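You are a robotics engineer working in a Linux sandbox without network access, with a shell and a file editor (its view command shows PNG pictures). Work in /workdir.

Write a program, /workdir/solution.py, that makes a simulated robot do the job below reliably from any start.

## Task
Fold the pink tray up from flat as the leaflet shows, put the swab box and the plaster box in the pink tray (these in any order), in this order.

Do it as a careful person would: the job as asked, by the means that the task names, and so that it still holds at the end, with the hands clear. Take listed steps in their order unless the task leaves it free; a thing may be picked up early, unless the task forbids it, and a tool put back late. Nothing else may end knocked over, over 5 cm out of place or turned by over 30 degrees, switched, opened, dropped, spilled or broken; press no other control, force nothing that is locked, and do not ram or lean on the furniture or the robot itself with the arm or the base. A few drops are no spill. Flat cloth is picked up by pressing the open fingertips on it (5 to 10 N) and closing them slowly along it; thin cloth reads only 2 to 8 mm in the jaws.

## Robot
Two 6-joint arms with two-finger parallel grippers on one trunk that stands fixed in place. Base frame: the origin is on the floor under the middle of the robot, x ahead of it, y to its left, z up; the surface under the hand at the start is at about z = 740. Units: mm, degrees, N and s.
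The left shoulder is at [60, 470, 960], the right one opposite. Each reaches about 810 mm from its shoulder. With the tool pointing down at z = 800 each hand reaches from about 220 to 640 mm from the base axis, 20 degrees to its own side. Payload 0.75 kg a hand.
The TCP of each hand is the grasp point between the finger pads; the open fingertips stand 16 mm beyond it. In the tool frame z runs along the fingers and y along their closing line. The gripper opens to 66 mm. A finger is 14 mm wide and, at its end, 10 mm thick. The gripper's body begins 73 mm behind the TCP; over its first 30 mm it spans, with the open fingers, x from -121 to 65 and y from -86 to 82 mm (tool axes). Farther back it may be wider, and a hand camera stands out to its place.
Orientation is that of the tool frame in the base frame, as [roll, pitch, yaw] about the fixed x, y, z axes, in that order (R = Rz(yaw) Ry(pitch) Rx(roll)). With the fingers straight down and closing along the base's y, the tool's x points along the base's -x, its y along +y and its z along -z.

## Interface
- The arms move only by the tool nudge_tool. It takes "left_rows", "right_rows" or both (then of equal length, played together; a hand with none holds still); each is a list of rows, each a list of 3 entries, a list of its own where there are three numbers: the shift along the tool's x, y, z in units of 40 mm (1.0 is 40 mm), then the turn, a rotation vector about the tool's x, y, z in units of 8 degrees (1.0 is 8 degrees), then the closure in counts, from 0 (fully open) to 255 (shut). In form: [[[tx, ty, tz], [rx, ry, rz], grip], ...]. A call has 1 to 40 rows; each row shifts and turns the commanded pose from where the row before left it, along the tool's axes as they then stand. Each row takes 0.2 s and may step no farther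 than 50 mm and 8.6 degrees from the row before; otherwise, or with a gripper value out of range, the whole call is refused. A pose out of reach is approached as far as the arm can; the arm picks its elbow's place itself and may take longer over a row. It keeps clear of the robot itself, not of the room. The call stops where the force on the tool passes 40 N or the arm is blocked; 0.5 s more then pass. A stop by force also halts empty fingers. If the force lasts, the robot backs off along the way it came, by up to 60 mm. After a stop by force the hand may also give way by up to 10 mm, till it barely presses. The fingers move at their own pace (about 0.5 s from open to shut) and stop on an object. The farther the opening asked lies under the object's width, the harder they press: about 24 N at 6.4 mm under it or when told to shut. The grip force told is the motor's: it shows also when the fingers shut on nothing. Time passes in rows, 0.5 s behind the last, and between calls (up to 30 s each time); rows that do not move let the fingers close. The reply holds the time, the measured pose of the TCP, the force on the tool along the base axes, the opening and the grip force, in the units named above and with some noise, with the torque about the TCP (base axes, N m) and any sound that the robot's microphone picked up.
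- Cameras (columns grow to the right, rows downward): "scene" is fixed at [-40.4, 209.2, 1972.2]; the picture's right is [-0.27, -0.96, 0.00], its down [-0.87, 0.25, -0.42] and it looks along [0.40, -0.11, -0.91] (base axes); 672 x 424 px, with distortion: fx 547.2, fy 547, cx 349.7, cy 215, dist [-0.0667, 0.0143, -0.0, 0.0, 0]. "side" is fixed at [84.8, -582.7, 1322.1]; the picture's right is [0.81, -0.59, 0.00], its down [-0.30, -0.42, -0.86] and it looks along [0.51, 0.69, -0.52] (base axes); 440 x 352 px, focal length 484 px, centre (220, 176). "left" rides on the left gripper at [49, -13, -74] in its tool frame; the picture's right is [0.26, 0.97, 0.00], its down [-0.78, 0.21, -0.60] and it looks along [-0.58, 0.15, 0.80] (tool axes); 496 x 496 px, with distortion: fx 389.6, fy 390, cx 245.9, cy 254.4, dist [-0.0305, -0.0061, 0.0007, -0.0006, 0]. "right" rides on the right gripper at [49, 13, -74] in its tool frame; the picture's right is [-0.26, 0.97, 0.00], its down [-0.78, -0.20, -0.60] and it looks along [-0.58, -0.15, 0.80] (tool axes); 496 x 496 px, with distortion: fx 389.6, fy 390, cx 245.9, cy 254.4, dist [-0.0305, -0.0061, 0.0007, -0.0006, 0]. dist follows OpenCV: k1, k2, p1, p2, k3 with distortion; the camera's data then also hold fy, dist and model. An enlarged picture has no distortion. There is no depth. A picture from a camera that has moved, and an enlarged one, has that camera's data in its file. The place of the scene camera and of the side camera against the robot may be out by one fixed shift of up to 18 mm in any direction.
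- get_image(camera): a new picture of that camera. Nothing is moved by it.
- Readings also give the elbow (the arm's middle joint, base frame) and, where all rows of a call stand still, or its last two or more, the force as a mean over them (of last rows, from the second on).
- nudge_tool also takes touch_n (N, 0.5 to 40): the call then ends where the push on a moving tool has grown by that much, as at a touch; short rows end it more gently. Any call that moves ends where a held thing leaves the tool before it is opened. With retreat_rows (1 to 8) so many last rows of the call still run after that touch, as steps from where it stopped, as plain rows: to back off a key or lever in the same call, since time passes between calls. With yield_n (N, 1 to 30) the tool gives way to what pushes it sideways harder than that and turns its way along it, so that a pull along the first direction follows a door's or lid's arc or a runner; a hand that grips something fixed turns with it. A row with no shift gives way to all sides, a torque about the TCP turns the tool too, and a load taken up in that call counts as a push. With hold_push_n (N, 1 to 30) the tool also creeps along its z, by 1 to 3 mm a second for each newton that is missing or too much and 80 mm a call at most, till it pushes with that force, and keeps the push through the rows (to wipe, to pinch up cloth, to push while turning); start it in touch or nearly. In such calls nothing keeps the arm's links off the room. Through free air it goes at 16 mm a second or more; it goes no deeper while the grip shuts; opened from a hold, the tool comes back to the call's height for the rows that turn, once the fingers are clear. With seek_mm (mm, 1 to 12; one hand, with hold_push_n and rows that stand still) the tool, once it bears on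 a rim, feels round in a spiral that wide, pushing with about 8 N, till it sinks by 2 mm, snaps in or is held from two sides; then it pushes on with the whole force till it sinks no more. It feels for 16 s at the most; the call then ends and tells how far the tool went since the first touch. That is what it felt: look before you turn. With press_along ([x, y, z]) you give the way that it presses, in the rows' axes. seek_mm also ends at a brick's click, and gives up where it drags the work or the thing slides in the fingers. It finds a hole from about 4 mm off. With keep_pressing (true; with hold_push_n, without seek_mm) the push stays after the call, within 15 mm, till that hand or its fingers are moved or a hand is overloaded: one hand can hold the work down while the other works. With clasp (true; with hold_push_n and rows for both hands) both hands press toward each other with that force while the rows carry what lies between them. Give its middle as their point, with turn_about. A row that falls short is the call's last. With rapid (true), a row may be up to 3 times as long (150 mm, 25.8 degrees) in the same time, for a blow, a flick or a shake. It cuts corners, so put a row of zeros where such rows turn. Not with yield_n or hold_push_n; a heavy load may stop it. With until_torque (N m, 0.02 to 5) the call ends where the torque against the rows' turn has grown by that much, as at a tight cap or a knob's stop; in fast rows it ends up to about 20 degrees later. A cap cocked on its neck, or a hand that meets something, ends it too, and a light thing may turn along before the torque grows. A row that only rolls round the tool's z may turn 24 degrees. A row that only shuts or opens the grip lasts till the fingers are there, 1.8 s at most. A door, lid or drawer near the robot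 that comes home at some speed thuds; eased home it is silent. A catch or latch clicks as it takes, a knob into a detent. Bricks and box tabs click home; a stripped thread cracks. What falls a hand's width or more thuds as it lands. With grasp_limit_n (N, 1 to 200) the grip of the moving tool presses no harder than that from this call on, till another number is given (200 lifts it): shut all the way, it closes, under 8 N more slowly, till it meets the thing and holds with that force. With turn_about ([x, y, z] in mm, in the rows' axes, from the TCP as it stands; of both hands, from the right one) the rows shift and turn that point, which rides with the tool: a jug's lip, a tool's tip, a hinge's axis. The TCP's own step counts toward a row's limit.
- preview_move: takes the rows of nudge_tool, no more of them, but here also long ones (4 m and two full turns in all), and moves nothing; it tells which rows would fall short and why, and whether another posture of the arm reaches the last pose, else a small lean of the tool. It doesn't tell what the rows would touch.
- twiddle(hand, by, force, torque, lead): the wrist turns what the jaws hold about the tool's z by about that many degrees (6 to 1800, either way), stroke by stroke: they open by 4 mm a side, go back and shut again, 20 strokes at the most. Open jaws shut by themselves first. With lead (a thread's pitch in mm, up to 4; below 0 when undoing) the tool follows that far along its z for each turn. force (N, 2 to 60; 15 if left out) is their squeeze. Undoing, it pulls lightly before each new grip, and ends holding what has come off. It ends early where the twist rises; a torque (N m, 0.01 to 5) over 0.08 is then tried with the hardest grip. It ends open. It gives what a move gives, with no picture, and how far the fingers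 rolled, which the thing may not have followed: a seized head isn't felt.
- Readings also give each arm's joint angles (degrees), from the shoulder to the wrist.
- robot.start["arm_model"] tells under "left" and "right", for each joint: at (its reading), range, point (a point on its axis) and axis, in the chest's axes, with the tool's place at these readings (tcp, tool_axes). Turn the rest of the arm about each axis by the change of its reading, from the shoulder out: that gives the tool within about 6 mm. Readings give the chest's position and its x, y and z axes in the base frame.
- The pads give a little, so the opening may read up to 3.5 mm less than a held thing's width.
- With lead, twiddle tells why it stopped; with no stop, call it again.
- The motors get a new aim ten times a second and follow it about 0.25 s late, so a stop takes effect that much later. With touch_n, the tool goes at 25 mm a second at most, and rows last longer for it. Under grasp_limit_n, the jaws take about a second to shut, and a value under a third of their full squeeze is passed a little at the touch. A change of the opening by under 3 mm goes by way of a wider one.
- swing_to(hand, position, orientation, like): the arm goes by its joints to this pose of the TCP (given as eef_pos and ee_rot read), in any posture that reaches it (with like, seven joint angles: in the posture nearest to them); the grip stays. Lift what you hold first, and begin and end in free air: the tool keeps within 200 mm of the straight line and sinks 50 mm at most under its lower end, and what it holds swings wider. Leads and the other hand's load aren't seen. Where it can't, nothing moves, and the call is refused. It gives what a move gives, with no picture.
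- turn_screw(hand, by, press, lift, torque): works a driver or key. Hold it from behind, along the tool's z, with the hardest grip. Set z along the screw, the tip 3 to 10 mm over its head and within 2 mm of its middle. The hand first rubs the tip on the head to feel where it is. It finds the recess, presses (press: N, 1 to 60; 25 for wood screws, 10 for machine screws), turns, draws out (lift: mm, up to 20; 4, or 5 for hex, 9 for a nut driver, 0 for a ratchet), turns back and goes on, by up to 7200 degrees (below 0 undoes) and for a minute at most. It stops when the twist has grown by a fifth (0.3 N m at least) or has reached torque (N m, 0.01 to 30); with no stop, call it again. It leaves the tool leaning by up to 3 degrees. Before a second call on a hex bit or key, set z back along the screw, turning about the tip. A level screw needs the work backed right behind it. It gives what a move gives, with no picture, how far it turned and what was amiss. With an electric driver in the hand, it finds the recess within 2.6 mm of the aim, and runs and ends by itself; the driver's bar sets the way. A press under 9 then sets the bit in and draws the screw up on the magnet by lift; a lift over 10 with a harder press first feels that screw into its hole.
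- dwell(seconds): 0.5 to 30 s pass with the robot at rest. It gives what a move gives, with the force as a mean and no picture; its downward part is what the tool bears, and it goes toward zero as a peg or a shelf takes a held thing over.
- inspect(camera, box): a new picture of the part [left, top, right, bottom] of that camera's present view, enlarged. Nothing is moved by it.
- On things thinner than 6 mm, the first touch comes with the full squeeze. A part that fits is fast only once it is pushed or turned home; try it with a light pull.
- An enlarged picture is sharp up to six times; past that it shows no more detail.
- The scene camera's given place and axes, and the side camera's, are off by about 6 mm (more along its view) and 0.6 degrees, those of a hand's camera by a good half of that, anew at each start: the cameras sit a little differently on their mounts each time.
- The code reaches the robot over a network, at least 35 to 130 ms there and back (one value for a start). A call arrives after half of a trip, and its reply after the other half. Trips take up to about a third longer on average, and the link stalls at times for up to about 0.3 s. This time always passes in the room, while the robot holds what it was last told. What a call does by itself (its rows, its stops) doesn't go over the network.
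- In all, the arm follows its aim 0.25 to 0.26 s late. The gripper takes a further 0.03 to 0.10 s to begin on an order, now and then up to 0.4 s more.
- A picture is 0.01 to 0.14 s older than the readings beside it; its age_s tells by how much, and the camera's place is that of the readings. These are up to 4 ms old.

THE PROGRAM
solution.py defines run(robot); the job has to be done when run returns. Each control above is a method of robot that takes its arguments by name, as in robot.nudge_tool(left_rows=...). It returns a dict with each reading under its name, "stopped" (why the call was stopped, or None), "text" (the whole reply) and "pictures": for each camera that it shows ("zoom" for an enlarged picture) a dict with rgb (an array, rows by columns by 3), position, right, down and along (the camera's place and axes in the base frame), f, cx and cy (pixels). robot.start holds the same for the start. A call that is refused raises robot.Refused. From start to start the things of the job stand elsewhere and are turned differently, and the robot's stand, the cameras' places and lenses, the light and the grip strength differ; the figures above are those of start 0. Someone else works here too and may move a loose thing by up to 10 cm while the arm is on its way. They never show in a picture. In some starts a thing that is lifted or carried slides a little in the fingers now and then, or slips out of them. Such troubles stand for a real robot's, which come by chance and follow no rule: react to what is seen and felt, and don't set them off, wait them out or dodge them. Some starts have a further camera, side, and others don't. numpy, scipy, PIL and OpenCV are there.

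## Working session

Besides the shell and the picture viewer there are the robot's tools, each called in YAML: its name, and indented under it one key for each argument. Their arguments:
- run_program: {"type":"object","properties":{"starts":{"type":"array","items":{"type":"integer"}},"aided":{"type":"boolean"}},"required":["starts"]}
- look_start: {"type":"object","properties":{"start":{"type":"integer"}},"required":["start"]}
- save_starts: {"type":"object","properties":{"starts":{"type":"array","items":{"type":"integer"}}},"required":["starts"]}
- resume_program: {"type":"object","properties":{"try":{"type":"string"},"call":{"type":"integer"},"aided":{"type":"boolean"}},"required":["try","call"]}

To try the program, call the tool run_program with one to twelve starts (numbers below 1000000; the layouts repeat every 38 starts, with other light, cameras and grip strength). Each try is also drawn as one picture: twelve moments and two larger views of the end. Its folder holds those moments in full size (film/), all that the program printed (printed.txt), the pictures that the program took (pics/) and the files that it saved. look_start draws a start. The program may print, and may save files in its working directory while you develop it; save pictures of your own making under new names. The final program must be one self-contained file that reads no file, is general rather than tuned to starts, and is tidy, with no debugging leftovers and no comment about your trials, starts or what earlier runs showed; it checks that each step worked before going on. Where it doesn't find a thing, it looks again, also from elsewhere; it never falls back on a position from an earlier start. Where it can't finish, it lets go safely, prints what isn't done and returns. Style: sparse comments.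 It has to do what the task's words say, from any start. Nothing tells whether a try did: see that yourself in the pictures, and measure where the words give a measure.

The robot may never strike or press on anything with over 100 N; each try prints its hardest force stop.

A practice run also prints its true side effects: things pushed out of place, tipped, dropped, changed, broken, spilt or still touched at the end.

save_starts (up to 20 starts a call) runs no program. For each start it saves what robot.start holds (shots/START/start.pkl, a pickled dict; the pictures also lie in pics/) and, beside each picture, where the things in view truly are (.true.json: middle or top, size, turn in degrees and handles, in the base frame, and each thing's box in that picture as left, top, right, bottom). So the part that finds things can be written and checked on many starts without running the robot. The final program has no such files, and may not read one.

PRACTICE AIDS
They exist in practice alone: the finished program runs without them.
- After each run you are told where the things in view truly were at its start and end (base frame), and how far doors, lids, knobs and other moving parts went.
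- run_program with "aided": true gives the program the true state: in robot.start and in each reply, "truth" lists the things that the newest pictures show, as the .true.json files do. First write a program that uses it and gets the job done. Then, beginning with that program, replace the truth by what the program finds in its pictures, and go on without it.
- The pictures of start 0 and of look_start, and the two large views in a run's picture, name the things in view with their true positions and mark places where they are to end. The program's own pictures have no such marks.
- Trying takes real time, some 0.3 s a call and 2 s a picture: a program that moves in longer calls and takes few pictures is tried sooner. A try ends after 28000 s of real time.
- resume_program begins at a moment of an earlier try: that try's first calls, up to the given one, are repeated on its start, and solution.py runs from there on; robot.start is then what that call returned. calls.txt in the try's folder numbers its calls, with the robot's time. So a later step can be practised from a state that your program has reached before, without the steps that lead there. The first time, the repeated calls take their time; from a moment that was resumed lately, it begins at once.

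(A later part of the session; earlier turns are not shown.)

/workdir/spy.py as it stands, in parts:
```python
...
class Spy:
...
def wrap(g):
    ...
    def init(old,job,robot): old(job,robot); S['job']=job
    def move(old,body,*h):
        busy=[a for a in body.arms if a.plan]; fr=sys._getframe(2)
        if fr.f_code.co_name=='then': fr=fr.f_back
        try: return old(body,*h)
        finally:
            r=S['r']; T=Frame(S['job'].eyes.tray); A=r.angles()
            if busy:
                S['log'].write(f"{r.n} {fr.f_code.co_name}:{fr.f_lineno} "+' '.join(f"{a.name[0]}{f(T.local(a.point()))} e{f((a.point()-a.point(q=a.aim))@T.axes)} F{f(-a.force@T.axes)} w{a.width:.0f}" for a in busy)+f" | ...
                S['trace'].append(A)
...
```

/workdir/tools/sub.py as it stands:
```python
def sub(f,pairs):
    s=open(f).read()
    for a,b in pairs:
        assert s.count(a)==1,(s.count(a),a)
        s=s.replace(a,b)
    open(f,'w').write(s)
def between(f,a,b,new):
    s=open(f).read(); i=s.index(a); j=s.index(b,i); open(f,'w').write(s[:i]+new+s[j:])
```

```bash
cd /workdir && python - <<'E'
import sys; sys.path.insert(0,'tools')
from sub import sub
sub('spy.py',[("def move(old,body,*h):","def move(old,body,*h,**k):"),("try: return old(body,*h)","try: return old(body,*h,**k)")])
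E
cat tools/brief.py; cat tools/rolls.py; ls runs | tail -30; python tools/brief.py 059 28 6 | cut -c1-220
```

```text
"""brief.py RUN [starts] : one compact paragraph per start"""
import sys,glob,re
run=sys.argv[1]
for d in sorted(glob.glob(f'/workdir/runs/{run}_start*'),key=lambda d:int(d.split('start')[1])):
    n=d.split('start')[1]
    if sys.argv[2:] and n not in sys.argv[2:]: continue
    out=[]
    for l in open(d+'/log.txt'):
        l=l.rstrip()
        m=re.match(r'(\d+)-(\d+) t\d+ (\w+) ?(.*)',l)
        if m:
            a=re.sub(r'\[.*?\]| [LR][FB]E\^0','',m[4]).replace('left','L').replace('right','R').replace(' box','').split()
            keep=m[3] in('roll_flap','lift_flap','lift_wall') or 'FAILED' in a
            out.append(f"{m[3]}({' '.join(x for x in a if keep or '^' not in x)})"+(f'@{m[1]}' if 'FAILED' in a or m[3]=='roll_flap' else ''))
        elif 'TEXT' in l:
            m=re.match(r' *TEXT (\d+) (.*)',l); t=m[2]
            out.append(f"<{m[1]} "+('FORCE '+t.split('(')[1][0] if 'passed its limit' in t else t.replace(' None','').replace('heard: ','')[:40])+'>')
        elif l.startswith('bench'): out.append(l.split('shift')[0])
        elif 'NOMATCH' in l: out.append('NOMATCH')
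        elif not l.startswith(' ') and 'cut short' not in l: out.append('{'+l[:130]+'}')
    s=' '.join(out); s=re.sub(r'(fold_ear\(\w -?1 170\) ){4}','ears ',s)
    print(f'## {n}:',s)
"""rolls.py RUN.. : each roll as tip u,z : outer/top/inner (ear)"""
import sys,glob,re,numpy as np
for run in sys.argv[1].split(','):
  for d in sorted(glob.glob(f'/workdir/runs/{run}_start*'),key=lambda d:int(d.split('start')[1])):
    if sys.argv[2:] and d.split('start')[1] not in sys.argv[2:]: continue
    rows=[];
    def flush():
        if len(rows)>3: print(d.split('/')[-1].replace('_start','/'),rows[0][0],rows[0][1],' '.join(r[2] for r in rows[2:14]),'..',' '.join(r[3] for r in rows[14:18:2]),rows[-1][3])
        rows.clear()
    for l in open(d+'/calls.log'):
        m=re.match(r'(\d+) (?:roll_flap|pinch_flap|roll_along|close_flap|pinch):\d+ (\w)\[(.*?)\] e.*? F\[(.*?)\] w(\d+) \| \[.*?\] \[(.*?)\]',l)
        if not m: flush(); continue
        p=np.array(m[3].split(),float); A=np.array(m[6].split(),float).astype(int); R=m[2]=='r'; f=A[9:12] if R else A[6:9]; e=max(A[[3,5]] if R else A[[2,4]]); F=float(m[4].split()[2])
        a=f'{f[0]}/{f[1]}/{f[2]}'
        rows.append((m[1],m[2],f'{abs(p[0])-float(m[5])/2:.0f},{p[2]:.0f}:{a}'+(f'e{e}' if e>96 else '')+(f'F{-F:.0f}' if F<-9 else ''),a))
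    flush()
052_start22
052_start28
056_start0
056_start1
057_start2
057_start22
057_start3
057_start30
057_start4
057_start9
058_start11
058_start15
058_start2
058_start28
058_start29
058_start3
058_start31
058_start6
059_start10
059_start114
059_start119
059_start12
059_start153
059_start2
059_start28
059_start29
059_start3
059_start6
059_start7
059_start8
## 6: bench [374 -31 -90] right  slide_box(swab L 1) slide_box(plaster R 0) drag() drag() lift_wall(R -1 12 BW^56) fold_wall(R -1 168) lift_wall(R 1 5 FW^64) fold_wall(R 1 178) ears straighten(R) lift_flap(R 9 LOW^19 LWT
## 28: bench [369 -32 -90] right  drag() drag() slide_box(plaster R 1) lift_wall(R -1 12 FW^64) fold_wall(R -1 168) slide_box(plaster R 0) lift_wall(R 1 5 BW^64) fold_wall(R 1 178) ears straighten(R) lift_flap(R 9 RWT^14
```

```bash
cd /workdir && python tools/rolls.py 057,058,059 | cut -c1-330
```

```text
057/2 259 r 145,62:33/47/11 112,68:61/50/10 83,63:85/48/9 74,63:92/56/10e106 66,52:94/64/24e118 66,48:93/60/39e111F16 64,41:92/32/82e104F16 72,21:91/64/86 72,8:89/62/97 88,6:90/66/114 88,6:90/66/114 88,5:90/66/114F17 .. 90/62/115 51/36/67 51/36/67
057/2 281 r 132,46:36/37/70 109,70:40/36/67 83,63:40/36/67 69,62:40/36/67 65,49:40/36/67 64,47:51/60/56e97F17 67,47:59/101/11e125F32 67,32:29/138/29e129 ..  29/138/29
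057/2 313 r 142,62:29/134/30e128 112,66:29/134/30e128 82,63:29/134/30e128 70,63:29/133/30e128 64,49:29/133/30e128 66,37:29/133/30e128 69,29:29/133/30e128 69,20:24/134/31e122 70,11:19/143/38 90,7:9/143/38 90,7:7/143/38 90,6:0/147/34F13 .. 0/147/34 14/143/37 14/143/37
057/2 335 r 139,61:15/143/37 110,67:15/143/37 82,64:15/143/37 70,63:15/143/37 64,50:15/143/37 66,38:15/143/37 70,30:15/143/37 70,19:15/142/37 70,10:15/142/37 91,8:8/140/40 91,8:10/140/40 92,6:0/147/34F12 .. 0/147/34 13/144/36 13/144/36
057/2 357 r 140,59:14/144/36 112,67:14/144/36 82,64:14/144/36 69,63:14/144/36 64,49:14/144/36 66,38:14/144/36 70,28:14/144/36 71,18:14/144/36 73,10:13/144/36 92,8:10/141/40 92,8:10/141/40 92,6:0/147/34F16 .. 0/147/34 13/144/35 13/144/35
057/2 379 r 141,60:13/144/35 110,68:13/144/35 83,63:13/144/35 70,62:13/144/35 64,48:13/144/35 66,37:13/144/35 71,30:13/144/35 71,18:13/144/35 72,10:13/144/36 92,8:8/142/39 92,8:8/142/39 92,6:0/147/34F14 .. 0/147/34 13/145/35 13/145/35
057/2 401 r 139,59:13/144/35 111,69:13/144/35 82,63:13/144/35 71,62:13/144/35 65,48:13/144/35 67,36:13/144/35 71,29:13/144/35 70,19:13/144/35 73,9:9/144/36 92,7:4/144/36 92,7:4/144/36 91,6:0/147/34F14 .. 0/147/34 13/144/36 13/144/36
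057/2 423 r 138,59:13/144/36 110,68:13/144/36 82,63:13/144/36 71,63:13/144/36 64,48:13/144/36 66,38:13/144/36 70,29:13/144/36 70,19:13/144/36 72,9:12/144/36 90,7:4/142/39 90,7:6/142/39 92,6:0/147/34F16 .. 0/147/34 13/144/36 13/144/36
057/2 445 r 138,58:13/144/36 110,69:13/144/36 83,64:13/144/36 71,62:13/144/36 64,48:13/144/36 66,37:13/144/36 70,29:13/144/36 71,18:13/144/36 72,9:12/144/36 90,7:4/145/36 90,7:5/145/36 90,6:0/147/34F14 .. 0/147/34 13/145/35 13/145/35
057/2 467 r 138,57:13/145/35 111,68:13/145/35 83,63:13/145/35 70,62:13/145/35 64,48:13/145/35 65,38:13/145/35 71,30:13/145/35 71,18:13/145/35 72,9:13/145/35 90,8:8/143/37 92,8:8/143/37 92,6:0/147/34F15 .. 0/147/34 13/144/36 13/144/36
057/2 489 r 137,56:13/144/36 110,70:13/144/36 84,63:13/144/36 70,62:13/144/36 64,49:13/144/36 66,37:13/144/36 70,29:13/144/36 70,20:13/144/36 72,9:12/144/36 92,7:2/146/35 92,7:2/146/35 92,5:0/147/34F16 .. 0/147/34 13/144/36 13/144/36
057/2 511 r 139,56:13/144/36 111,68:13/144/36 83,63:13/144/36 69,62:13/144/36 62,51:13/144/36 66,38:13/144/36 70,28:13/144/36 72,20:13/144/36 72,9:13/144/36 90,8:8/142/38 90,8:8/142/38 92,6:0/147/34F16 .. 0/147/34 13/144/36 13/144/36
057/3 204 r 144,60:27/55/11 111,65:53/64/10 84,64:78/59/8 70,64:90/60/9 66,52:91/75/17 66,43:91/77/35e100 67,33:88/95/36 70,23:90/103/44 71,8:90/103/56 87,9:90/77/104 87,9:90/78/103 87,7:90/88/92F11 .. 90/87/92 89/87/92 89/87/92
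057/3 238 l 145,62:28/49/12 113,67:53/56/12 84,62:76/58/11 72,64:86/62/11 63,49:91/84/11 64,40:91/83/34e98 67,31:88/93/42 66,20:89/99/48 72,11:89/100/59 86,10:90/72/108 87,11:90/72/108 86,9:90/87/93F11 .. 89/88/93 89/88/93 89/88/93
057/4 280 r 145,61:30/50/11 113,66:55/57/11 85,63:80/54/10 71,63:91/59/11 67,51:92/72/20e100 66,40:90/93/25 68,31:89/101/33 68,23:91/103/40 70,8:90/103/55 88,8:90/73/108 87,8:90/73/108 88,7:90/82/98F13 .. 89/82/97 89/82/97 89/82/97
057/4 320 l 145,62:31/49/13 112,66:58/54/11 83,63:83/49/9 72,63:91/58/11 66,50:91/83/11 65,41:91/84/28e99 68,30:89/99/33 71,21:90/102/45 72,9:90/103/55 89,8:90/73/108 89,8:90/72/108 89,6:90/88/93F13 .. 89/88/93 89/88/93 89/88/93
057/9 214 r 145,62:31/54/10 114,68:57/55/10 84,64:81/55/9 72,63:91/59/10 65,51:93/65/26e112 65,42:92/48/65e102 70,31:90/68/69 72,19:90/72/79 75,9:89/70/89 91,8:90/73/107 90,7:90/73/107F12 90,6:90/74/106F12 .. 90/70/108 51/42/62 51/42/62
057/9 236 r 134,47:39/42/63 110,69:39/42/62 82,64:39/42/62 69,62:39/42/62 64,49:39/42/62 66,46:50/68/50e100F17 70,45:54/127/-17e122F37 72,45:51/118/-3e132 ..  51/118/-3
057/9 294 r 140,57:48/68/7 111,68:51/68/7 82,64:67/74/8 70,63:66/82/14 61,52:73/72/33e101 62,48:79/80/27e104F16 64,49:92/77/17e101F37 64,50:92/75/18e105 ..  92/75/18
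057/9 314 r 142,56:51/68/7 111,68:51/68/7 83,64:67/73/7 70,63:69/81/13 61,52:75/70/36e99 64,47:74/68/46e99F17 68,30:88/93/45 70,20:89/97/54 70,10:89/100/58 87,9:90/73/107 87,9:90/73/107 86,8:90/89/92F12 .. 89/89/92 89/89/92 89/89/92
057/9 348 l 144,63:28/51/11 111,65:50/64/10 84,65:75/60/8 70,63:85/67/10 66,50:86/88/10 65,44:91/84/25e101 67,31:88/97/39 66,23:90/98/46 70,9:90/102/56 85,9:90/74/106 85,9:90/74/106 86,8:90/88/92F11 .. 90/88/92 89/88/92 89/88/92
057/22 206 r 146,61:28/52/11 112,64:52/63/11 85,64:80/54/8 71,64:90/60/10 65,52:92/65/28e103 66,39:89/80/41 67,32:88/86/45 70,21:90/97/52 70,10:90/101/55 87,8:90/72/108 87,8:90/72/108 87,8:90/83/98F11 .. 89/83/96 89/83/96 89/83/96
057/22 246 l 146,61:28/53/12 112,65:54/61/12 85,63:79/56/10 70,63:90/60/10 63,49:90/83/11 64,40:91/80/33e98 66,31:90/100/29 71,23:90/101/44 72,13:90/101/55 88,11:90/81/99 88,13:90/81/99 90,11:90/87/94 .. 89/88/93 89/88/93 89/88/93
057/30 210 r 145,60:26/54/13 114,63:47/67/12 86,64:74/60/9 69,64:87/64/10 64,52:91/66/26e97 66,39:90/80/40 68,31:88/91/44 71,19:89/98/54 69,10:89/100/56 86,9:90/72/108 86,9:90/72/108 86,8:90/88/93F16 .. 89/87/93 89/87/93 89/87/93
057/30 244 l 144,61:32/50/11 111,67:59/53/10 83,64:84/48/8 72,63:91/58/10 64,49:91/85/9e98 65,41:91/81/32e98 69,31:89/99/32 70,18:90/100/49 73,10:90/100/58 88,9:90/73/107 88,9:90/73/107 88,8:90/79/101F14 .. 90/81/99 89/81/98 89/81/98
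058/2 245 r 145,62:27/52/14 111,68:55/57/13 83,66:80/51/11 69,64:90/56/13 63,49:92/59/36e103 62,37:91/62/58 66,29:88/67/69 69,16:89/63/89 74,7:89/61/100 88,7:90/62/118 88,7:90/61/119 88,6:90/61/119F14 .. 90/58/119 90/57/122 51/34/73
058/2 284 r 142,62:34/26/44 110,69:56/28/48 82,65:64/32/56 69,62:30/25/44 60,48:24/36/68 64,43:33/66/60e104F16 68,27:24/86/73e105 68,16:15/88/84 72,9:7/90/92 94,9:5/88/93 93,10:8/89/92 88,7:0/84/99 ..  0/84/99
058/2 309 r 140,62:17/49/46 110,68:17/49/46 80,66:17/49/46 69,63:17/49/46 59,47:16/52/51 64,35:23/70/71 68,27:22/77/80e99 67,16:12/84/88 70,10:6/84/96 92,9:3/82/98 92,10:7/83/97 94,6:0/88/96F15 .. 0/85/98 10/82/95 20/49/51
058/2 340 r 140,63:20/49/51 110,69:20/49/51 80,65:20/49/51 69,62:20/49/51 60,47:20/52/55 65,35:24/68/74 68,27:23/76/82e99 69,16:17/83/92 72,8:8/85/98 92,12:8/80/97 90,12:11/80/97 94,6:0/88/96F14 .. 0/85/98 11/82/94 11/74/101
058/2 371 r 138,60:15/49/52 110,70:15/49/52 80,65:15/49/52 67,62:15/49/52 60,47:15/52/56 64,36:22/66/74 68,28:23/74/83e99 68,15:12/82/91 72,9:6/82/100 92,11:6/80/99 90,11:9/80/98 86,7:0/84/99 ..  0/84/99
058/2 404 r 143,61:24/32/42 111,67:44/37/47 80,65:23/28/37 69,62:24/30/39 62,48:19/42/56 64,36:25/62/78 70,27:22/71/87e98 70,17:14/79/94 72,9:1/79/101 92,8:1/76/105 92,9:1/75/105 93,6:0/75/108F14 .. 0/71/112 6/69/109 15/36/72
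058/2 435 r 142,62:15/36/72 110,69:15/36/72 80,66:15/36/72 68,62:15/36/72 62,47:15/36/72 66,35:20/49/91 67,28:23/56/100 68,17:17/63/110 74,8:3/63/119 94,9:5/62/119 92,10:6/62/118 94,6:0/64/118F16 .. 0/62/120 9/62/114 17/36/73
058/2 466 r 140,62:17/36/73 110,69:17/36/73 80,65:17/36/73 67,63:17/36/73 62,48:17/36/73 64,37:21/48/90 69,27:23/56/101 69,16:12/62/110 72,8:4/63/120 92,11:6/61/117 92,11:9/62/117 94,6:0/66/117F13 .. 0/64/119 9/63/113 16/36/73
058/2 497 r 139,62:16/36/73 111,68:16/36/73 80,66:16/36/73 67,62:16/36/73 62,48:16/36/73 64,36:21/49/92 69,28:22/55/101 68,16:13/62/109 70,10:6/63/117 92,11:6/61/117 92,11:9/61/117 94,6:0/67/116F14 .. 0/64/118 11/64/113 17/36/73
058/2 528 r 140,61:17/36/73 111,68:17/36/73 79,66:17/36/73 67,64:17/36/73 62,48:17/36/73 64,36:22/49/92 68,26:23/57/102 69,17:18/63/110 72,9:8/65/117 92,10:5/62/118 92,10:7/62/117 96,6:0/65/118F14 .. 0/63/120 10/62/114 17/36/74
058/2 559 r 140,61:17/36/74 110,69:17/36/74 80,65:17/36/74 67,63:17/36/74 60,47:17/36/74 64,36:21/49/92 68,27:23/56/101 68,17:17/62/111 72,9:6/62/119 90,11:6/60/118 90,11:10/61/118 94,6:0/65/118F12 .. 0/63/120 11/65/115 0/63/119
058/3 205 r 144,62:27/54/11 112,67:53/59/10 83,65:77/58/9 70,63:86/64/10 64,50:91/78/15e99 66,40:89/91/25 66,30:89/101/33 69,19:89/101/50 71,8:89/101/58 87,8:90/75/106 87,8:90/75/106 87,7:90/88/93F14 .. 89/87/93 89/87/92 89/87/92
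058/3 252 l 145,62:28/52/12 112,68:55/56/11 84,65:80/52/10 71,62:89/60/11 66,49:91/82/12 66,39:88/92/27 70,31:88/92/42 70,19:90/91/58 72,9:89/93/66 88,10:90/72/108 88,10:90/72/108 89,8:90/87/94F11 .. 89/86/93 89/86/93 89/86/93
058/11 210 r 145,61:30/53/10 114,63:52/64/10 85,64:80/55/7 73,62:90/61/9 68,50:92/75/16e101 68,41:91/78/38e97 70,31:88/96/37 71,25:90/102/42 72,8:90/102/56 90,10:90/72/108 89,9:90/72/108 89,6:90/88/93F16 .. 90/88/93 89/88/93 89/88/93
058/11 246 l 144,62:30/53/11 111,68:57/56/11 81,65:85/47/8 71,63:91/58/10 65,48:91/83/11 66,40:91/87/27 68,31:88/95/36 70,20:90/95/53 78,9:90/92/72F15 88,10:90/72/109 88,10:90/72/109F11 88,8:90/88/93F17 .. 89/88/93 89/88/93 89/88/93
058/15 234 r 144,62:29/49/15 109,66:56/59/13 84,65:78/54/11 72,61:85/64/13 64,50:92/69/22e100 66,39:91/73/45 70,29:88/84/55 70,20:89/92/57 70,11:90/96/60 88,11:90/71/109 88,11:90/71/109 88,10:90/84/97F13 .. 89/83/96 90/82/99 89/88/92
058/15 273 l 144,62:24/51/16 110,67:50/62/14 81,65:75/58/13 68,65:86/60/13 62,47:88/84/15 64,39:89/82/35 64,29:88/95/39 70,18:89/95/57 72,10:89/95/65 87,11:90/72/108 87,11:90/72/108 87,9:90/88/92F15 .. 89/87/92 89/87/92 89/87/92
058/28 349 r 145,61:30/57/12 112,69:62/53/8 84,64:85/51/7 72,61:92/60/9e105 65,50:94/66/23e116 65,46:93/51/50e108F13 66,40:92/29/85e103F17 72,16:91/53/98 74,11:89/57/98 89,9:90/63/117 89,9:90/63/117 89,9:90/63/117F15 .. 90/58/117 90/58/121 52/34/72
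058/28 388 r 142,62:31/26/41 112,66:53/29/48 83,63:68/33/53 71,62:66/37/62 64,51:70/39/71e97 58,43:83/34/79e110 68,29:88/47/91 70,18:89/51/101 72,9:89/50/108 89,8:90/54/125 88,8:90/54/125 89,8:90/56/124F16 .. 90/52/126 90/53/126 51/26/75
058/31 189 r 145,60:27/55/11 113,63:49/67/10 84,65:78/57/7 70,62:88/63/9 64,49:91/77/15e98 66,38:91/94/25 68,30:89/101/33 70,17:89/101/50 70,9:90/104/54 87,9:90/72/108 87,8:90/72/108 87,7:90/84/97F14 .. 89/86/94 90/85/96 89/88/92
058/31 229 l 144,63:30/54/10 112,67:55/59/10 82,64:82/52/8 71,64:91/57/9 64,48:91/85/9 66,39:90/84/32 68,31:88/96/33 71,20:90/96/52 74,10:89/98/62 89,10:90/72/108 89,10:90/72/108 89,9:90/87/94F15 .. 89/86/93 90/86/94 89/89/92
059/6 257 r 144,62:0/0/0 129,51:0/0/0 118,39:0/0/0 136,57:0/0/0 108,64:0/0/0 82,64:0/0/0 70,60:0/0/0 64,48:0/0/0 66,35:0/0/0 68,26:0/0/0 69,16:0/0/0 72,8:0/0/0 .. 0/0/0 0/0/0 0/0/0
059/6 291 r 142,63:0/0/0 129,50:0/0/0 116,38:0/0/0 133,59:0/0/0 107,64:0/0/0 80,64:0/0/0 70,61:0/0/0 62,48:0/0/0 66,35:0/0/0 70,26:0/0/0 69,15:0/0/0 74,5:0/0/0 .. 0/0/0 0/0/0 0/0/0
059/6 325 r 142,63:0/0/0 129,50:0/0/0 116,39:0/0/0 135,59:0/0/0 107,66:0/0/0 81,63:0/0/0 69,59:0/0/0 64,48:0/0/0 66,36:0/0/0 68,26:0/0/0 70,15:0/0/0 73,7:0/0/0 .. 0/0/0 0/0/0 0/0/0
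059/10 220 r 143,61:18/62/12 132,44:7/93/13 118,41:15/105/11 135,56:13/86/7 108,64:3/52/2 81,64:3/52/2 69,59:3/52/2 64,47:3/52/2 66,35:3/52/2 70,24:3/52/2 71,6:3/52/2 72,3:0/52/2 .. 2/52/2 0/51/2 2/51/2
059/10 254 r 142,62:12/82/7 128,49:9/100/9 114,41:4/113/10 132,58:4/58/2 108,63:4/58/2 82,63:4/58/2 70,59:4/58/2 65,46:4/58/2 67,34:4/58/2 70,24:4/58/2 68,14:4/58/2 70,11:4/58/2 .. 4/58/2 0/57/2 3/57/2
059/10 288 r 143,61:10/83/6 127,54:4/58/2 115,37:4/58/2 133,58:4/58/2 106,63:4/58/2 82,63:4/58/2 71,58:4/58/2 66,46:4/58/2 66,35:4/58/2 70,24:4/58/2 65,19:4/58/2 72,5:3/58/2 .. 2/58/2 1/57/2 1/57/2
059/12 217 r 144,62:27/57/10 129,49:24/85/12 116,37:24/109/11 136,57:18/85/6 109,62:7/54/1 81,65:7/54/1 70,59:7/54/1 64,48:7/54/1 66,35:7/54/1 69,26:7/54/1 70,14:7/54/1 73,6:7/54/1 .. 6/54/1 0/54/1 0/53/1
059/28 261 r 143,62:32/52/11 130,51:30/80/12 118,39:30/106/11 136,55:24/82/6 109,63:11/54/1 81,65:11/52/1 70,60:11/52/1 63,47:11/52/1 68,36:11/52/1 70,26:11/52/1 68,15:11/52/1 72,8:11/52/1 .. 11/52/1 0/52/1 6/51/1
059/28 295 r 142,62:16/78/5 129,50:14/96/7 115,38:15/116/9 134,60:17/86/5 108,66:8/58/1 81,63:6/65/2 71,59:4/75/3 63,47:6/58/1 68,34:6/58/1 68,26:6/58/1 69,15:6/58/1 73,6:6/58/1 .. 6/58/1 0/57/1 5/56/1
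059/28 329 r 142,62:16/82/5 127,51:15/100/6 116,39:15/116/8 135,60:16/88/5 107,66:9/61/1 80,64:7/64/1 71,60:7/61/1 62,46:7/61/1 68,35:7/61/1 70,26:7/61/1 69,15:7/61/1 72,7:7/61/1 .. 7/61/1 0/60/1 5/59/1
059/28 363 r 142,63:15/83/5 128,50:13/102/6 115,39:15/116/8 134,59:15/90/6 107,67:9/63/1 82,64:7/69/2 71,61:6/77/3 58,54:0/97/6 60,43:0/119/9 70,25:6/65/0 70,14:6/65/0 72,5:6/65/0 .. 6/65/0 0/64/0 5/63/0
059/28 397 r 144,62:14/84/4 130,51:13/102/5 118,39:14/117/7 136,58:15/92/5 106,65:9/66/1 82,64:6/73/2 70,60:5/73/2 62,47:5/66/2 66,35:5/66/2 68,26:5/66/2 69,16:5/66/2 72,7:5/66/2 .. 5/66/2 0/65/2 5/64/2
059/28 431 r 142,62:14/85/4 129,50:12/103/5 115,39:15/117/7 133,59:14/93/5 108,66:9/66/1 82,63:10/73/2 71,60:12/83/3 64,47:9/101/5 67,36:13/126/8 70,26:13/143/8e98 70,16:7/157/8e103 72,9:4/157/18e106 .. 6/157/15 0/156/24 0/156/24
059/114 226 r 146,60:24/59/12 130,50:22/85/12 118,39:25/106/12 136,57:18/84/6 107,65:7/53/1 81,63:7/53/1 70,61:7/53/1 64,47:7/53/1 66,35:7/53/1 70,25:7/53/1 70,15:7/53/1 70,8:7/53/1 .. 7/53/1 1/52/1 5/51/1
059/114 260 r 143,62:16/79/6 128,51:16/98/8 114,39:16/116/9 134,59:15/90/6 107,64:8/58/2 82,63:8/58/2 71,60:8/58/2 64,46:8/58/2 66,35:8/58/2 70,25:8/58/2 70,15:8/58/2 73,4:3/58/2 .. 6/58/2 1/57/2 5/56/1
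059/114 294 r 141,62:14/83/5 129,49:10/102/7 116,39:13/116/9 134,58:14/90/6 107,66:7/61/2 82,63:7/63/2 71,60:6/61/2 64,46:6/61/2 66,35:6/61/2 69,26:6/61/2 62,15:6/61/2 70,7:6/61/2 .. 6/61/2 1/61/2 5/60/2
059/114 328 r 140,62:13/85/5 127,50:11/103/7 114,40:13/116/8 133,58:10/90/5 107,65:9/63/2 83,64:8/66/2 71,61:5/63/2 65,47:5/63/2 66,35:5/63/2 70,26:5/63/2 71,14:5/63/2 72,5:5/63/2 .. 5/63/2 1/63/2 5/61/2
059/114 362 r 141,62:12/85/5 128,51:10/100/6 116,39:10/116/8 134,58:13/91/5 108,65:8/65/2 82,63:7/67/2 70,59:5/79/3 62,53:0/94/5 61,44:0/118/9 64,30:0/139/10 71,15:3/157/9e98 71,7:2/156/21e105 .. 0/128/52 0/147/34 5/144/36
059/114 396 r 141,61:5/144/36 127,52:5/144/36 115,39:5/144/36 133,60:5/144/36 108,64:5/144/36 81,61:5/144/36 71,59:5/144/36 66,46:5/144/36 66,35:5/144/36 69,26:5/144/36 68,15:5/144/36 72,6:0/147/34 .. 5/144/36 0/147/34 5/145/35
059/114 430 r 141,63:5/145/35 129,50:5/145/35 115,38:5/145/35 135,59:5/145/35 107,65:5/145/35 82,63:5/145/35 72,59:5/145/35 66,46:5/145/35 68,35:5/145/35 70,25:5/145/35 69,15:5/145/35 72,5:0/145/36 .. 5/144/36 0/147/34 5/144/36
059/114 464 r 141,60:5/144/36 128,51:5/144/36 115,39:5/144/36 133,60:5/144/36 106,65:5/144/36 81,63:5/144/36 71,60:5/144/36 66,47:5/144/36 66,35:5/144/36 70,26:5/144/36 70,16:5/144/36 72,6:0/147/34 .. 5/144/36 0/147/34 5/146/34
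059/114 519 r 141,59:9/145/35 128,50:9/145/35 116,38:9/145/35 135,59:9/145/35 107,64:9/145/35 82,62:9/145/35 71,59:9/145/35 65,47:9/145/35 66,34:9/145/35 70,25:9/145/35 71,15:9/145/35 70,7:4/145/36 .. 5/143/37 0/147/34 0/147/34
059/153 294 r 146,62:26/53/14 129,51:24/82/14 118,39:22/104/14 136,57:18/81/8 108,65:8/52/3 82,63:8/52/3 70,60:8/52/3 64,47:8/52/3 66,35:8/52/3 70,26:8/52/3 70,16:8/52/3 70,9:8/52/3 .. 8/52/3 1/51/3 1/51/3
```

```bash
cd /workdir && python tools/brief.py 059 | cut -c1-700; diff state/src_058/c_work.py src/c_work.py | head -150
```

```text
## 2: bench [375 -12 -90] right  slide_box(swab R 0) drag() drag() lift_wall(R -1 12 FW^64) fold_wall(R -1 168) <157 FORCE l> {END calls 157 t324 real 589 cpu 47 clicks 0}
## 3: bench [376 62 -90] left  drag() drag() lift_wall(L -1 12 FW^12) lift_wall(L -1 10 FW^67) fold_wall(L -1 168) lift_wall(L 1 5 BW^70) <152 FORCE r> {END calls 152 t365 real 633 cpu 44 clicks 0}
## 6: bench [374 -31 -90] right  slide_box(swab L 1) slide_box(plaster R 0) drag() drag() lift_wall(R -1 12 BW^56) fold_wall(R -1 168) lift_wall(R 1 5 FW^64) fold_wall(R 1 178) ears straighten(R) lift_flap(R 9 LOW^19 LWT^36 LIW^15) roll_flap(R LOW^28 LWT^106 LIW^11)@255 roll_flap(R LFE^90 LOW^17 LWT^115)@289 <350 FORCE r> {END calls 350 t920 real 1420 cpu 85 clicks 0}
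## 7: bench [385 -38 -90] right  slide_box(plaster R 0) drag() lift_wall(R -1 12 FW^59) fold_wall(R -1 168) <141 FORCE l> {END calls 141 t311 real 534 cpu 43 clicks 0}
## 8: bench [406 -21 -90] right  slide_box(swab L 0) drag() slide_box(plaster R 0) drag() lift_wall(R -1 12 FW^11) lift_wall(R -1 10 FW^68) fold_wall(R -1 168) <178 FORCE l> {END calls 178 t398 real 688 cpu 56 clicks 0}
## 10: bench [390 69 -90] left  {slide_box: the plaster box is not where it was} slide_box(plaster L 1 FAILED)@23 slide_box(plaster L 1) drag() lift_wall(L -1 12 FW^65) fold_wall(L -1 168) lift_wall(L 1 5 BW^69) fold_wall(L 1 178) ears straighten(L) lift_flap(R 9 ROW^16 RWT^33 RIW^15) roll_flap(R ROW^18 RWT^105 RIW^13)@218 roll_flap(R RFE^83 ROW^12 RWT^113)@252 <313 FORCE r> {END calls 313 t880 real 1369 cpu 92 clicks 0}
## 12: bench [394 52 -90] left  slide_box(plaster L 1) drag() lift_wall(L -1 12 FW^21) fold_wall(L -1 168) lift_wall(L 1 5 BW^66) fold_wall(L 1 178) ears straighten(L) lift_flap(R 9 ROW^23 RWT^38 RIW^14) <238 FORCE r> {END calls 238 t668 real 1055 cpu 64 clicks 0}
## 28: bench [369 -32 -90] right  drag() drag() slide_box(plaster R 1) lift_wall(R -1 12 FW^64) fold_wall(R -1 168) slide_box(plaster R 0) lift_wall(R 1 5 BW^64) fold_wall(R 1 178) ears straighten(R) lift_flap(R 9 RWT^14 RIW^13) lift_flap(R 7 ROW^24 RWT^36 RIW^14) roll_flap(R ROW^32 RWT^106 RIW^12)@259 roll_flap(R ROW^17 RWT^116)@293 roll_flap(R ROW^16 RWT^116)@327 roll_flap(R BW^87 RFE^91 ROW^15 RWT^119)@361 roll_flap(R RFE^79 RBE^88 ROW^15 RWT^117)@395 <448 FORCE l> {END calls 448 t1173 real 1781 cpu 101 clicks 0}
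## 29: bench [385 44 -90] left  drag() slide_box(plaster L 1) drag() lift_wall(L -1 12 FW^66) slide_box(plaster L 1) fold_wall(L -1 168) <165 FORCE r> {END calls 165 t374 real 676 cpu 53 clicks 0}
## 114: bench [368 1 -90] left  slide_box(swab R 0) drag() drag() lift_wall(L -1 12 FW^52) fold_wall(L -1 168) lift_wall(L 1 5 BW^66) fold_wall(L 1 178) ears straighten(L) lift_flap(R 9 ROW^21 RWT^38 RIW^14) roll_flap(R ROW^25 RWT^106 RIW^12)@224 roll_flap(R ROW^16 RWT^116)@258 roll_flap(R ROW^14 RWT^116)@292 roll_flap(R ROW^13 RWT^116)@326 roll_flap(R RFE^105 RBE^105 ROW^13 RWT^157 RIW^52)@360 roll_flap(R)@394 roll_flap(R)@428 roll_flap(R)@462 <504 FORCE r> <506 FORCE r> <509 FORCE r> drag(FAILED)@496 <536 FORCE l> {END calls 536 t1379 real 2026 cpu 108 clicks 0}
## 119: bench [382 1 -90] right  drag() lift_wall(R -1 12 FW^66) fold_wall(R -1 168) <114 FORCE l> {END calls 114 t260 real 441 cpu 34 clicks 0}
## 153: bench [383 -31 -90] right  {slide_box: the fingers do not feel what they should press on} <35 stopped in row 18 (right hand): the arm > <36 stopped in row 9 (right hand): the arm w> slide_box(swab L 1 FAILED)@23 {slide_box: the fingers do not feel what they should press on} <54 stopped in row 18 (right hand): the arm > <55 stopped in row 9 (right hand): the arm w> slide_box(swab L 1 FAILED)@42 {slide_box: the fingers do not feel what they should press on} <73 stopped in row 18 (right hand): the arm > <74 stopped in row 9 (right hand): the arm w> slide_box(swab L 1 FAILED)@61 slide_box(swab L 1) slide_box(swab L 0) drag() lift_wall(R -1 12 FW^17) fold_wall(R -1 168) lift_wall(R 1 5 BW
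3a4
> FOOT = np.array([HALF_LENGTH, 0, CARD / 2])
6,8c7,11
< ROLL = np.array([(33, 50, 11, 32, 60), (58, 50, 10, 32, 60), (80, 50, 10, 32, 60), (88, 58, 10, 32, 60),
<                  (89, 80, 11, 32, 30), (89, 97, 16, 32, 12), (89, 103, 30, 33, 4), (90, 102, 45, 40, 1),
<                  (89, 100, 56, 49, 0)], float)
---
> # The top is creased first; otherwise it stays half folded on the ears and holds the tabs above their slots.
> CREASE = np.array([(31, 52, 11, 32, 60), (27, 78, 11, 32, 60), (27, 102, 11, 32, 60), (33, 62, 10, 32, 60)], float)
> RAISE = np.array([CREASE[-1], (56, 58, 10, 32, 60)])
> ROLL = np.array([RAISE[-1], (77, 56, 10, 32, 60), (85, 61, 10, 32, 60), (86, 80, 11, 32, 30), (87, 97, 16, 32, 12),
>                  (89, 103, 30, 33, 4), (90, 102, 45, 40, 1), (89, 100, 56, 49, 0)])
14a18,22
> def inward(tray):
>     """The tool's axis toward the tray's middle while a hand works on a flap."""
>     return np.sign(-tray.axes[:, 0] @ tray.tool(90)[:, 1]) * Y
> 
> 
17a26
>         self.unseen = np.zeros(6)
26a36
>                 for arm in sorted(self.body.arms, key=lambda arm: bool(arm.pin)):
31c41
<                 self.move()
---
>                     self.move()
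95a106
>         arm.pin = arm.aim, arm.push
213a225,240
>     @staticmethod
>     def reach(arm, tray, point, lean, opening, thickness=8.5, heading=90, **pace):
>         """Places the tip of the finger that is nearer the tray's middle."""
>         arm.line(tray.world(point), tray.tool(heading, lean), TIP + inward(tray) * (opening / 2 + thickness), opening, **pace)
> 
>     def roll_along(self, arm, tray, path):
>         for before, after in zip(path, path[1:]):
>             for outer, top, inner, along, slack in np.linspace(before, after, 5)[1:]:
>                 way = outer + top + inner
>                 lean = np.interp(way, [90, 130], [-2, min(10, 90 - outer)])
>                 apex, past = FOOT + PANELS[0] * slope(outer), way > 180 - lean
>                 point = apex + PANELS[1] * slope(outer + top) + (along - 8.5 * past) * slope(way) + .8 * slope(way - 90)
>                 opening = np.clip((apex - point) @ slope(-lean) + .8 + slack, 6, 66)
>                 self.reach(arm, tray, point, lean, opening, 8.5 * (not past))
>             self.move('left the tool')
> 
218,223d244
<         foot, lead = np.array([HALF_LENGTH, 0, CARD / 2]), np.sign(-tray.axes[:, 0] @ tray.tool(90)[:, 1]) * Y
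< 
<         def reach(point, lean, opening, thickness=8.5, heading=90, **pace):
<             at = TIP + lead * (opening / 2 + thickness)
<             arm.line(tray.world(point), tray.tool(heading, lean), at, opening, **pace)
< 
225c246
<         arm.swing(tray(HALF_LENGTH + far + 14, 0, 85), tray.tool(72, 12), TIP + 8.5 * lead, 0)
---
>         arm.swing(tray(HALF_LENGTH + far + 14, 0, 85), tray.tool(72, 12), TIP + 8.5 * inward(tray), 0)
227,228c248,249
<         reach([HALF_LENGTH + far + 14, 0, low], 12, 0, heading=72, step=7)
<         reach([HALF_LENGTH + far - 4, 0, low], 12, 0, heading=72, step=4)
---
>         self.reach(arm, tray, [HALF_LENGTH + far + 14, 0, low], 12, 0, heading=72, step=7)
>         self.reach(arm, tray, [HALF_LENGTH + far - 4, 0, low], 12, 0, heading=72, step=4)
233,234c254,255
<             reach(HALF_LENGTH * X + edge - (12 - k) * slope(90 - lean), lean, 66 * np.clip(1.5 * k - .5, 0, 1),
<                   heading=72 + 18 * k)
---
>             self.reach(arm, tray, HALF_LENGTH * X + edge - (12 - k) * slope(90 - lean), lean,
>                        66 * np.clip(1.5 * k - .5, 0, 1), heading=72 + 18 * k)
236,251c257,282
<         path = ROLL.copy()
<         for stage in range(1, len(path)):
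<             for outer, top, inner, along, slack in np.linspace(path[stage - 1], path[stage], 5)[1:]:
<                 way = outer + top + inner
<                 lean = np.interp(way, [90, 130], [-2, min(10, 90 - outer)])
<                 apex, past = foot + PANELS[0] * slope(outer), way > 180 - lean
<                 point = apex + PANELS[1] * slope(outer + top) + (along - 8.5 * past) * slope(way) + .8 * slope(way - 90)
<                 reach(point, lean, np.clip((apex - point) @ slope(-lean) + .8 + slack, 6, 66), 8.5 * (not past))
<             self.move('left the tool')
<             if stage == 1:
<                 # The finger sticks where it has met the card; the rest of the path has to suit that place.
<                 seen = self.eyes.flap_in_hand(arm, (55, 56, 11))
<                 outer = seen[FLAPS[arm.side][0]]
<                 finger = Frame(seen, arm.side).local(arm.point(TIP + lead * (arm.width / 2 + 8.5)))
<                 along = np.linalg.norm((finger - foot - PANELS[0] * slope(outer) - PANELS[1] * slope(outer + 56))[::2])
<                 path[2:-1, 3] += np.clip(along - 31, -10, 4)
---
>         self.roll_along(arm, tray, CREASE)
>         self.roll_along(arm, tray, RAISE)
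> 
>         # The finger sticks where it has met the card; the rest of the path has to suit that place.
>         seen, path = self.eyes.flap_in_hand(arm, (54, 62, 10)), ROLL.copy()
>         outer, top = seen[FLAPS[arm.side][:2]]
>         finger = Frame(seen, arm.side).local(arm.point(TIP + inward(tray) * (arm.width / 2 + 8.5)))
>         along = np.linalg.norm((finger - FOOT - PANELS[0] * slope(outer) - PANELS[1] * slope(outer + top))[::2])
>         path[1:-1, 3] += np.clip(along - 31, -10, 4)
>         self.roll_along(arm, tray, path)
>         self.pinch_flap(arm, tray)
> 
>     def close_flap(self, arm):
>         """Straddles a flap that has sprung half open again and closes it between both fingers."""
>         tray, start = self.hold(self.other(arm), 50, 0, 15, -180, 26), self.eyes.tray[FLAPS[arm.side][0]]
>         at = TIP - 31 * inward(tray)
>         arc = [np.maximum(FOOT + 48 * slope(a) - 11 * Z, 3 * Z) for a in np.linspace(start, 88, 12)]
>         arm.swing(tray(arc[0][0] + 8, 0, 90), tray.tool(90, 13), at, 62)
>         arm.line(tray.world(arc[0] + 8 * X), at=at, step=7)
>         self.move()
>         for point in arc:
>             arm.line(tray.world(point), at=at, step=4)
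>         self.move()
>         self.reach(arm, tray, FOOT + [-27, 0, 47], 15, 29, 0, rows=7)
>         self.move()
>         self.roll_along(arm, tray, ROLL[-4:] * [1, 1, 1, 1, 0])
279,296d309
<     def open_flap(self, arm):
<         """Rolls a flap that has stayed half closed out flat again."""
<         tray = self.hold(self.other(arm), 62, 0, 16, -180, 28)
<         far, high = flap_edge(self.eyes.tray[FLAPS[arm.side]])
<         tool, u = tray.tool(90, 2), HALF_LENGTH + far - 14
<         at = corner(tool, tray.axes[:, 0]) * [0, 1, 1]
<         arm.swing(tray(u, 0, 95), tool, at, 0)
<         arm.line(tray(u, 0, max(high - 16, 10)), at=at, step=6)
<         self.move()
<         for spot in (u + 20, min(high - 12, 50)), (125, 43), (150, 30), (165, 18), (174, CARD):
<             if spot[0] > u + 15:
<                 arm.line(tray(spot[0], 0, spot[1]), at=at, step=4)
<         arm.line(push=-10 * Z, rows=3)
<         arm.wait(2)
<         self.move()
<         arm.rise(85)
<         self.move()
< 
313,315c326,331
<         if view.match(name, box_shape(seen)) < .4 or np.abs(seen - box).max() > 14:
<             raise Trouble(f'the {name} is not where it was')
<         return seen
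---
>         if view.match(name, box_shape(seen)) > .4 and np.abs(seen - box).max() < 14:
>             return seen
>         confirmed, self.unseen = np.abs(self.unseen - box).max() < 5, box
>         if confirmed:
>             return box
>         raise Trouble(f'the {name} is not where it was')
317c333
<     def slide_box(self, name, arm, tool, goal):
---
>     def slide_box(self, name, arm, tool, goal, on_blank):
318a335,336
>         if on_blank:
>             self.hold(self.other(arm), 70, -35, 17, -90, 24, -8)
453c471,472
```

```bash
cd /workdir && for s in 2 29 119 7 8; do echo "== $s"; grep -h TEXT runs/059_start$s/log.txt | cut -c1-260; tail -6 runs/059_start$s/calls.log | cut -c1-150; done; echo == 3;  grep -h TEXT runs/059_start3/log.txt | cut -c1-260; tail -6 runs/059_start3/calls.log | cut -c1-170
```

```text
== 2
  TEXT 157 stopped in row 6 (left hand): the force on the tool passed its limit at 40 N (the readings are from after the stop); the commanded pose is now the measured one stopped in row 6 (left hand): the force on the tool passed its limit at 40 N (the reading
151 park:589 l[-407 -85 172] e[8 1 2] F[-1 -3 0] w66 | [388 -30 -88] [83 1 -33 -33 0 0 0 0 0 0 1 0]
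153 hold:849 l[-10 11 7] e[-0 4 1] F[-5 -5 -15] w0 | [390 -33 -88] [83 1 -33 -34 0 0 0 0 0 0 1 0]
154 lift_edge:861 r[14 126 78] e[1 -1 -5] F[-5 6 0] w0 | [390 -33 -88] [83 1 -33 -33 0 0 0 0 0 0 1 0]
155 lift_edge:865 r[12 127 5] e[-1 3 4] F[-4 2 -15] w0 | [390 -33 -88] [83 1 -33 -33 0 0 0 0 0 0 1 0]
156 lift_edge:871 l[-11 10 7] e[-1 4 0] F[-5 3 -18] w0 r[9 120 5] e[-3 2 0] F[0 -7 -4] w0 | [390 -32 -88] [83 1 -33 -33 0 0 0 0 0 0 1 0]
157 lift_edge:876 r[9 116 6] e[0 0 0] F[-3 4 -1] w0 | [387 -31 -89] [83 1 -32 -30 1 0 1 0 0 0 0 -0]
== 29
  TEXT 165 stopped in row 14 (right hand): the force on the tool passed its limit at 40 N (the readings are from after the stop); the commanded pose is now the measured one stopped in row 14 (right hand): the force on the tool passed its limit at 40 N (the rea
159 park:589 r[451 -86 171] e[-3 -0 1] F[2 -4 0] w66 | [388 42 -94] [83 0 -34 -34 0 0 0 -0 0 0 1 0]
161 hold:849 r[9 10 7] e[-1 4 0] F[5 -3 -16] w0 | [390 45 -94] [83 0 -34 -34 0 0 0 -0 0 0 1 0]
162 lift_edge:861 l[-14 124 78] e[-2 -3 -5] F[5 6 0] w0 | [389 44 -94] [83 0 -34 -34 0 0 0 -0 0 0 1 0]
163 lift_edge:865 l[-12 126 2] e[0 2 1] F[3 1 -11] w0 | [389 44 -94] [83 0 -34 -34 0 0 0 -0 0 0 1 0]
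164 lift_edge:871 l[-10 120 3] e[3 2 0] F[-2 -10 -2] w0 r[9 11 7] e[-1 4 0] F[3 3 -17] w0 | [390 44 -94] [83 0 -34 -34 0 0 0 -0 0 0 1 0]
165 lift_edge:876 l[-10 112 12] e[0 0 0] F[1 2 -1] w0 | [386 42 -92] [83 -0 -32 -34 0 0 0 -0 0 1 0 0]
== 119
  TEXT 114 stopped in row 14 (left hand): the force on the tool passed its limit at 40 N (the readings are from after the stop); the commanded pose is now the measured one stopped in row 14 (left hand): the force on the tool passed its limit at 40 N (the readi
108 park:589 l[-415 -81 171] e[5 0 1] F[-1 -3 1] w66 | [390 -37 -87] [83 0 -33 -32 0 0 0 1 0 0 -0 -0]
110 hold:849 l[-8 10 7] e[2 3 0] F[-4 -2 -15] w0 | [392 -39 -87] [83 0 -32 -33 0 0 0 1 0 0 -0 -0]
111 lift_edge:861 r[14 123 76] e[1 -4 -7] F[-5 7 -0] w0 | [391 -39 -87] [83 0 -32 -33 0 0 0 1 0 0 -0 -0]
112 lift_edge:865 r[12 126 4] e[-0 1 3] F[-5 2 -17] w0 | [391 -39 -87] [83 0 -32 -33 0 0 0 1 0 0 -0 -0]
113 lift_edge:871 l[-8 10 7] e[2 3 0] F[-5 4 -18] w0 r[10 120 4] e[-3 2 0] F[2 -11 -2] w0 | [391 -39 -87] [83 0 -32 -33 0 0 0 1 0 0 -0 -0]
114 lift_edge:876 r[12 113 16] e[0 0 0] F[-3 5 -0] w0 | [388 -38 -89] [83 0 -32 -30 0 0 1 1 0 0 -0 -0]
== 7
  TEXT 141 stopped in row 8 (left hand): the force on the tool passed its limit at 40 N (the readings are from after the stop); the commanded pose is now the measured one stopped in row 8 (left hand): the force on the tool passed its limit at 40 N (the reading
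135 park:589 l[-453 -89 171] e[2 -0 1] F[-0 -4 -0] w66 | [388 -38 -87] [83 1 -34 -33 0 1 0 1 0 0 -0 -0]
137 hold:849 l[-9 9 6] e[1 3 -0] F[-6 -3 -16] w0 | [390 -41 -87] [83 1 -33 -33 0 1 0 1 0 0 -0 -0]
138 lift_edge:861 r[13 124 76] e[1 -3 -7] F[-4 6 -0] w0 | [390 -41 -87] [83 1 -33 -33 0 1 0 1 0 0 -0 -0]
139 lift_edge:865 r[11 126 5] e[-1 1 4] F[-4 1 -14] w0 | [390 -41 -87] [83 1 -33 -33 0 1 0 1 0 0 -0 -0]
140 lift_edge:871 l[-10 9 6] e[-0 3 -0] F[-4 3 -18] w0 r[9 120 5] e[-3 2 0] F[1 -9 -4] w0 | [390 -40 -87] [83 1 -33 -33 0 0 0 1 0 0 -0 -0]
141 lift_edge:876 r[8 115 5] e[0 0 0] F[2 -2 1] w0 | [388 -39 -88] [83 1 -33 -32 1 0 1 0 0 0 -0 -0]
== 8
  TEXT 178 stopped in row 13 (left hand): the force on the tool passed its limit at 40 N (the readings are from after the stop); the commanded pose is now the measured one stopped in row 13 (left hand): the force on the tool passed its limit at 40 N (the readi
172 park:589 l[-433 -104 171] e[3 -2 1] F[-1 -4 0] w66 | [396 -34 -86] [83 0 -33 -33 0 1 0 0 0 0 1 0]
174 hold:849 l[-8 10 7] e[2 3 -0] F[-6 -4 -19] w0 | [397 -37 -86] [83 0 -33 -32 0 1 0 0 0 0 1 0]
175 lift_edge:861 r[14 125 76] e[2 -2 -6] F[-4 7 -1] w0 | [397 -36 -86] [83 0 -33 -32 0 1 0 0 0 0 1 0]
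176 lift_edge:865 r[10 127 5] e[-2 3 4] F[-4 0 -17] w0 | [397 -36 -86] [83 0 -33 -32 0 1 0 0 0 0 1 0]
177 lift_edge:871 l[-9 10 7] e[1 3 -0] F[-5 3 -17] w0 r[8 121 5] e[-4 3 0] F[2 -9 -3] w0 | [397 -36 -86] [83 0 -33 -32 0 1 0 0 0 0 1 0]
178 lift_edge:876 r[9 113 12] e[0 0 0] F[-1 1 0] w0 | [394 -35 -88] [83 0 -33 -31 0 0 1 0 0 0 0 0]
== 3
  TEXT 152 stopped in row 4 (right hand): the force on the tool passed its limit at 40 N (the readings are from after the stop); the commanded pose is now the measured one stopped in row 4 (right hand): the force on the tool passed its limit at 40 N (the readi
147 lift_edge:861 l[-30 115 80] e[-2 -3 -2] F[4 5 -0] w0 | [397 55 -91] [83 33 -31 -32 0 1 0 0 0 0 0 0]
148 lift_edge:865 l[-27 116 12] e[1 1 -3] F[-1 -1 -1] w0 | [397 55 -91] [83 33 -31 -32 0 1 0 0 0 0 0 0]
149 lift_edge:871 l[-29 111 10] e[-1 2 -5] F[-4 -8 0] w0 r[31 -32 6] e[-1 3 2] F[2 4 -14] w0 | [396 55 -91] [83 37 -31 -32 0 1 0 0 0 0 0 0]
150 lift_edge:878 l[-29 73 29] e[-1 2 -5] F[-4 -7 -0] w0 | [396 55 -91] [83 91 -31 -32 0 1 0 0 0 0 0 0]
151 fold_wall:912 l[-29 44 16] e[-2 6 13] F[9 3 -20] w0 | [396 55 -91] [83 152 -31 -32 -30 -30 0 0 0 0 0 0]
152 fold_wall:916 l[-28 44 20] e[0 0 0] F[-1 -3 -2] w0 | [394 54 -90] [83 147 -31 -32 -29 -29 0 0 0 0 0 0]
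```

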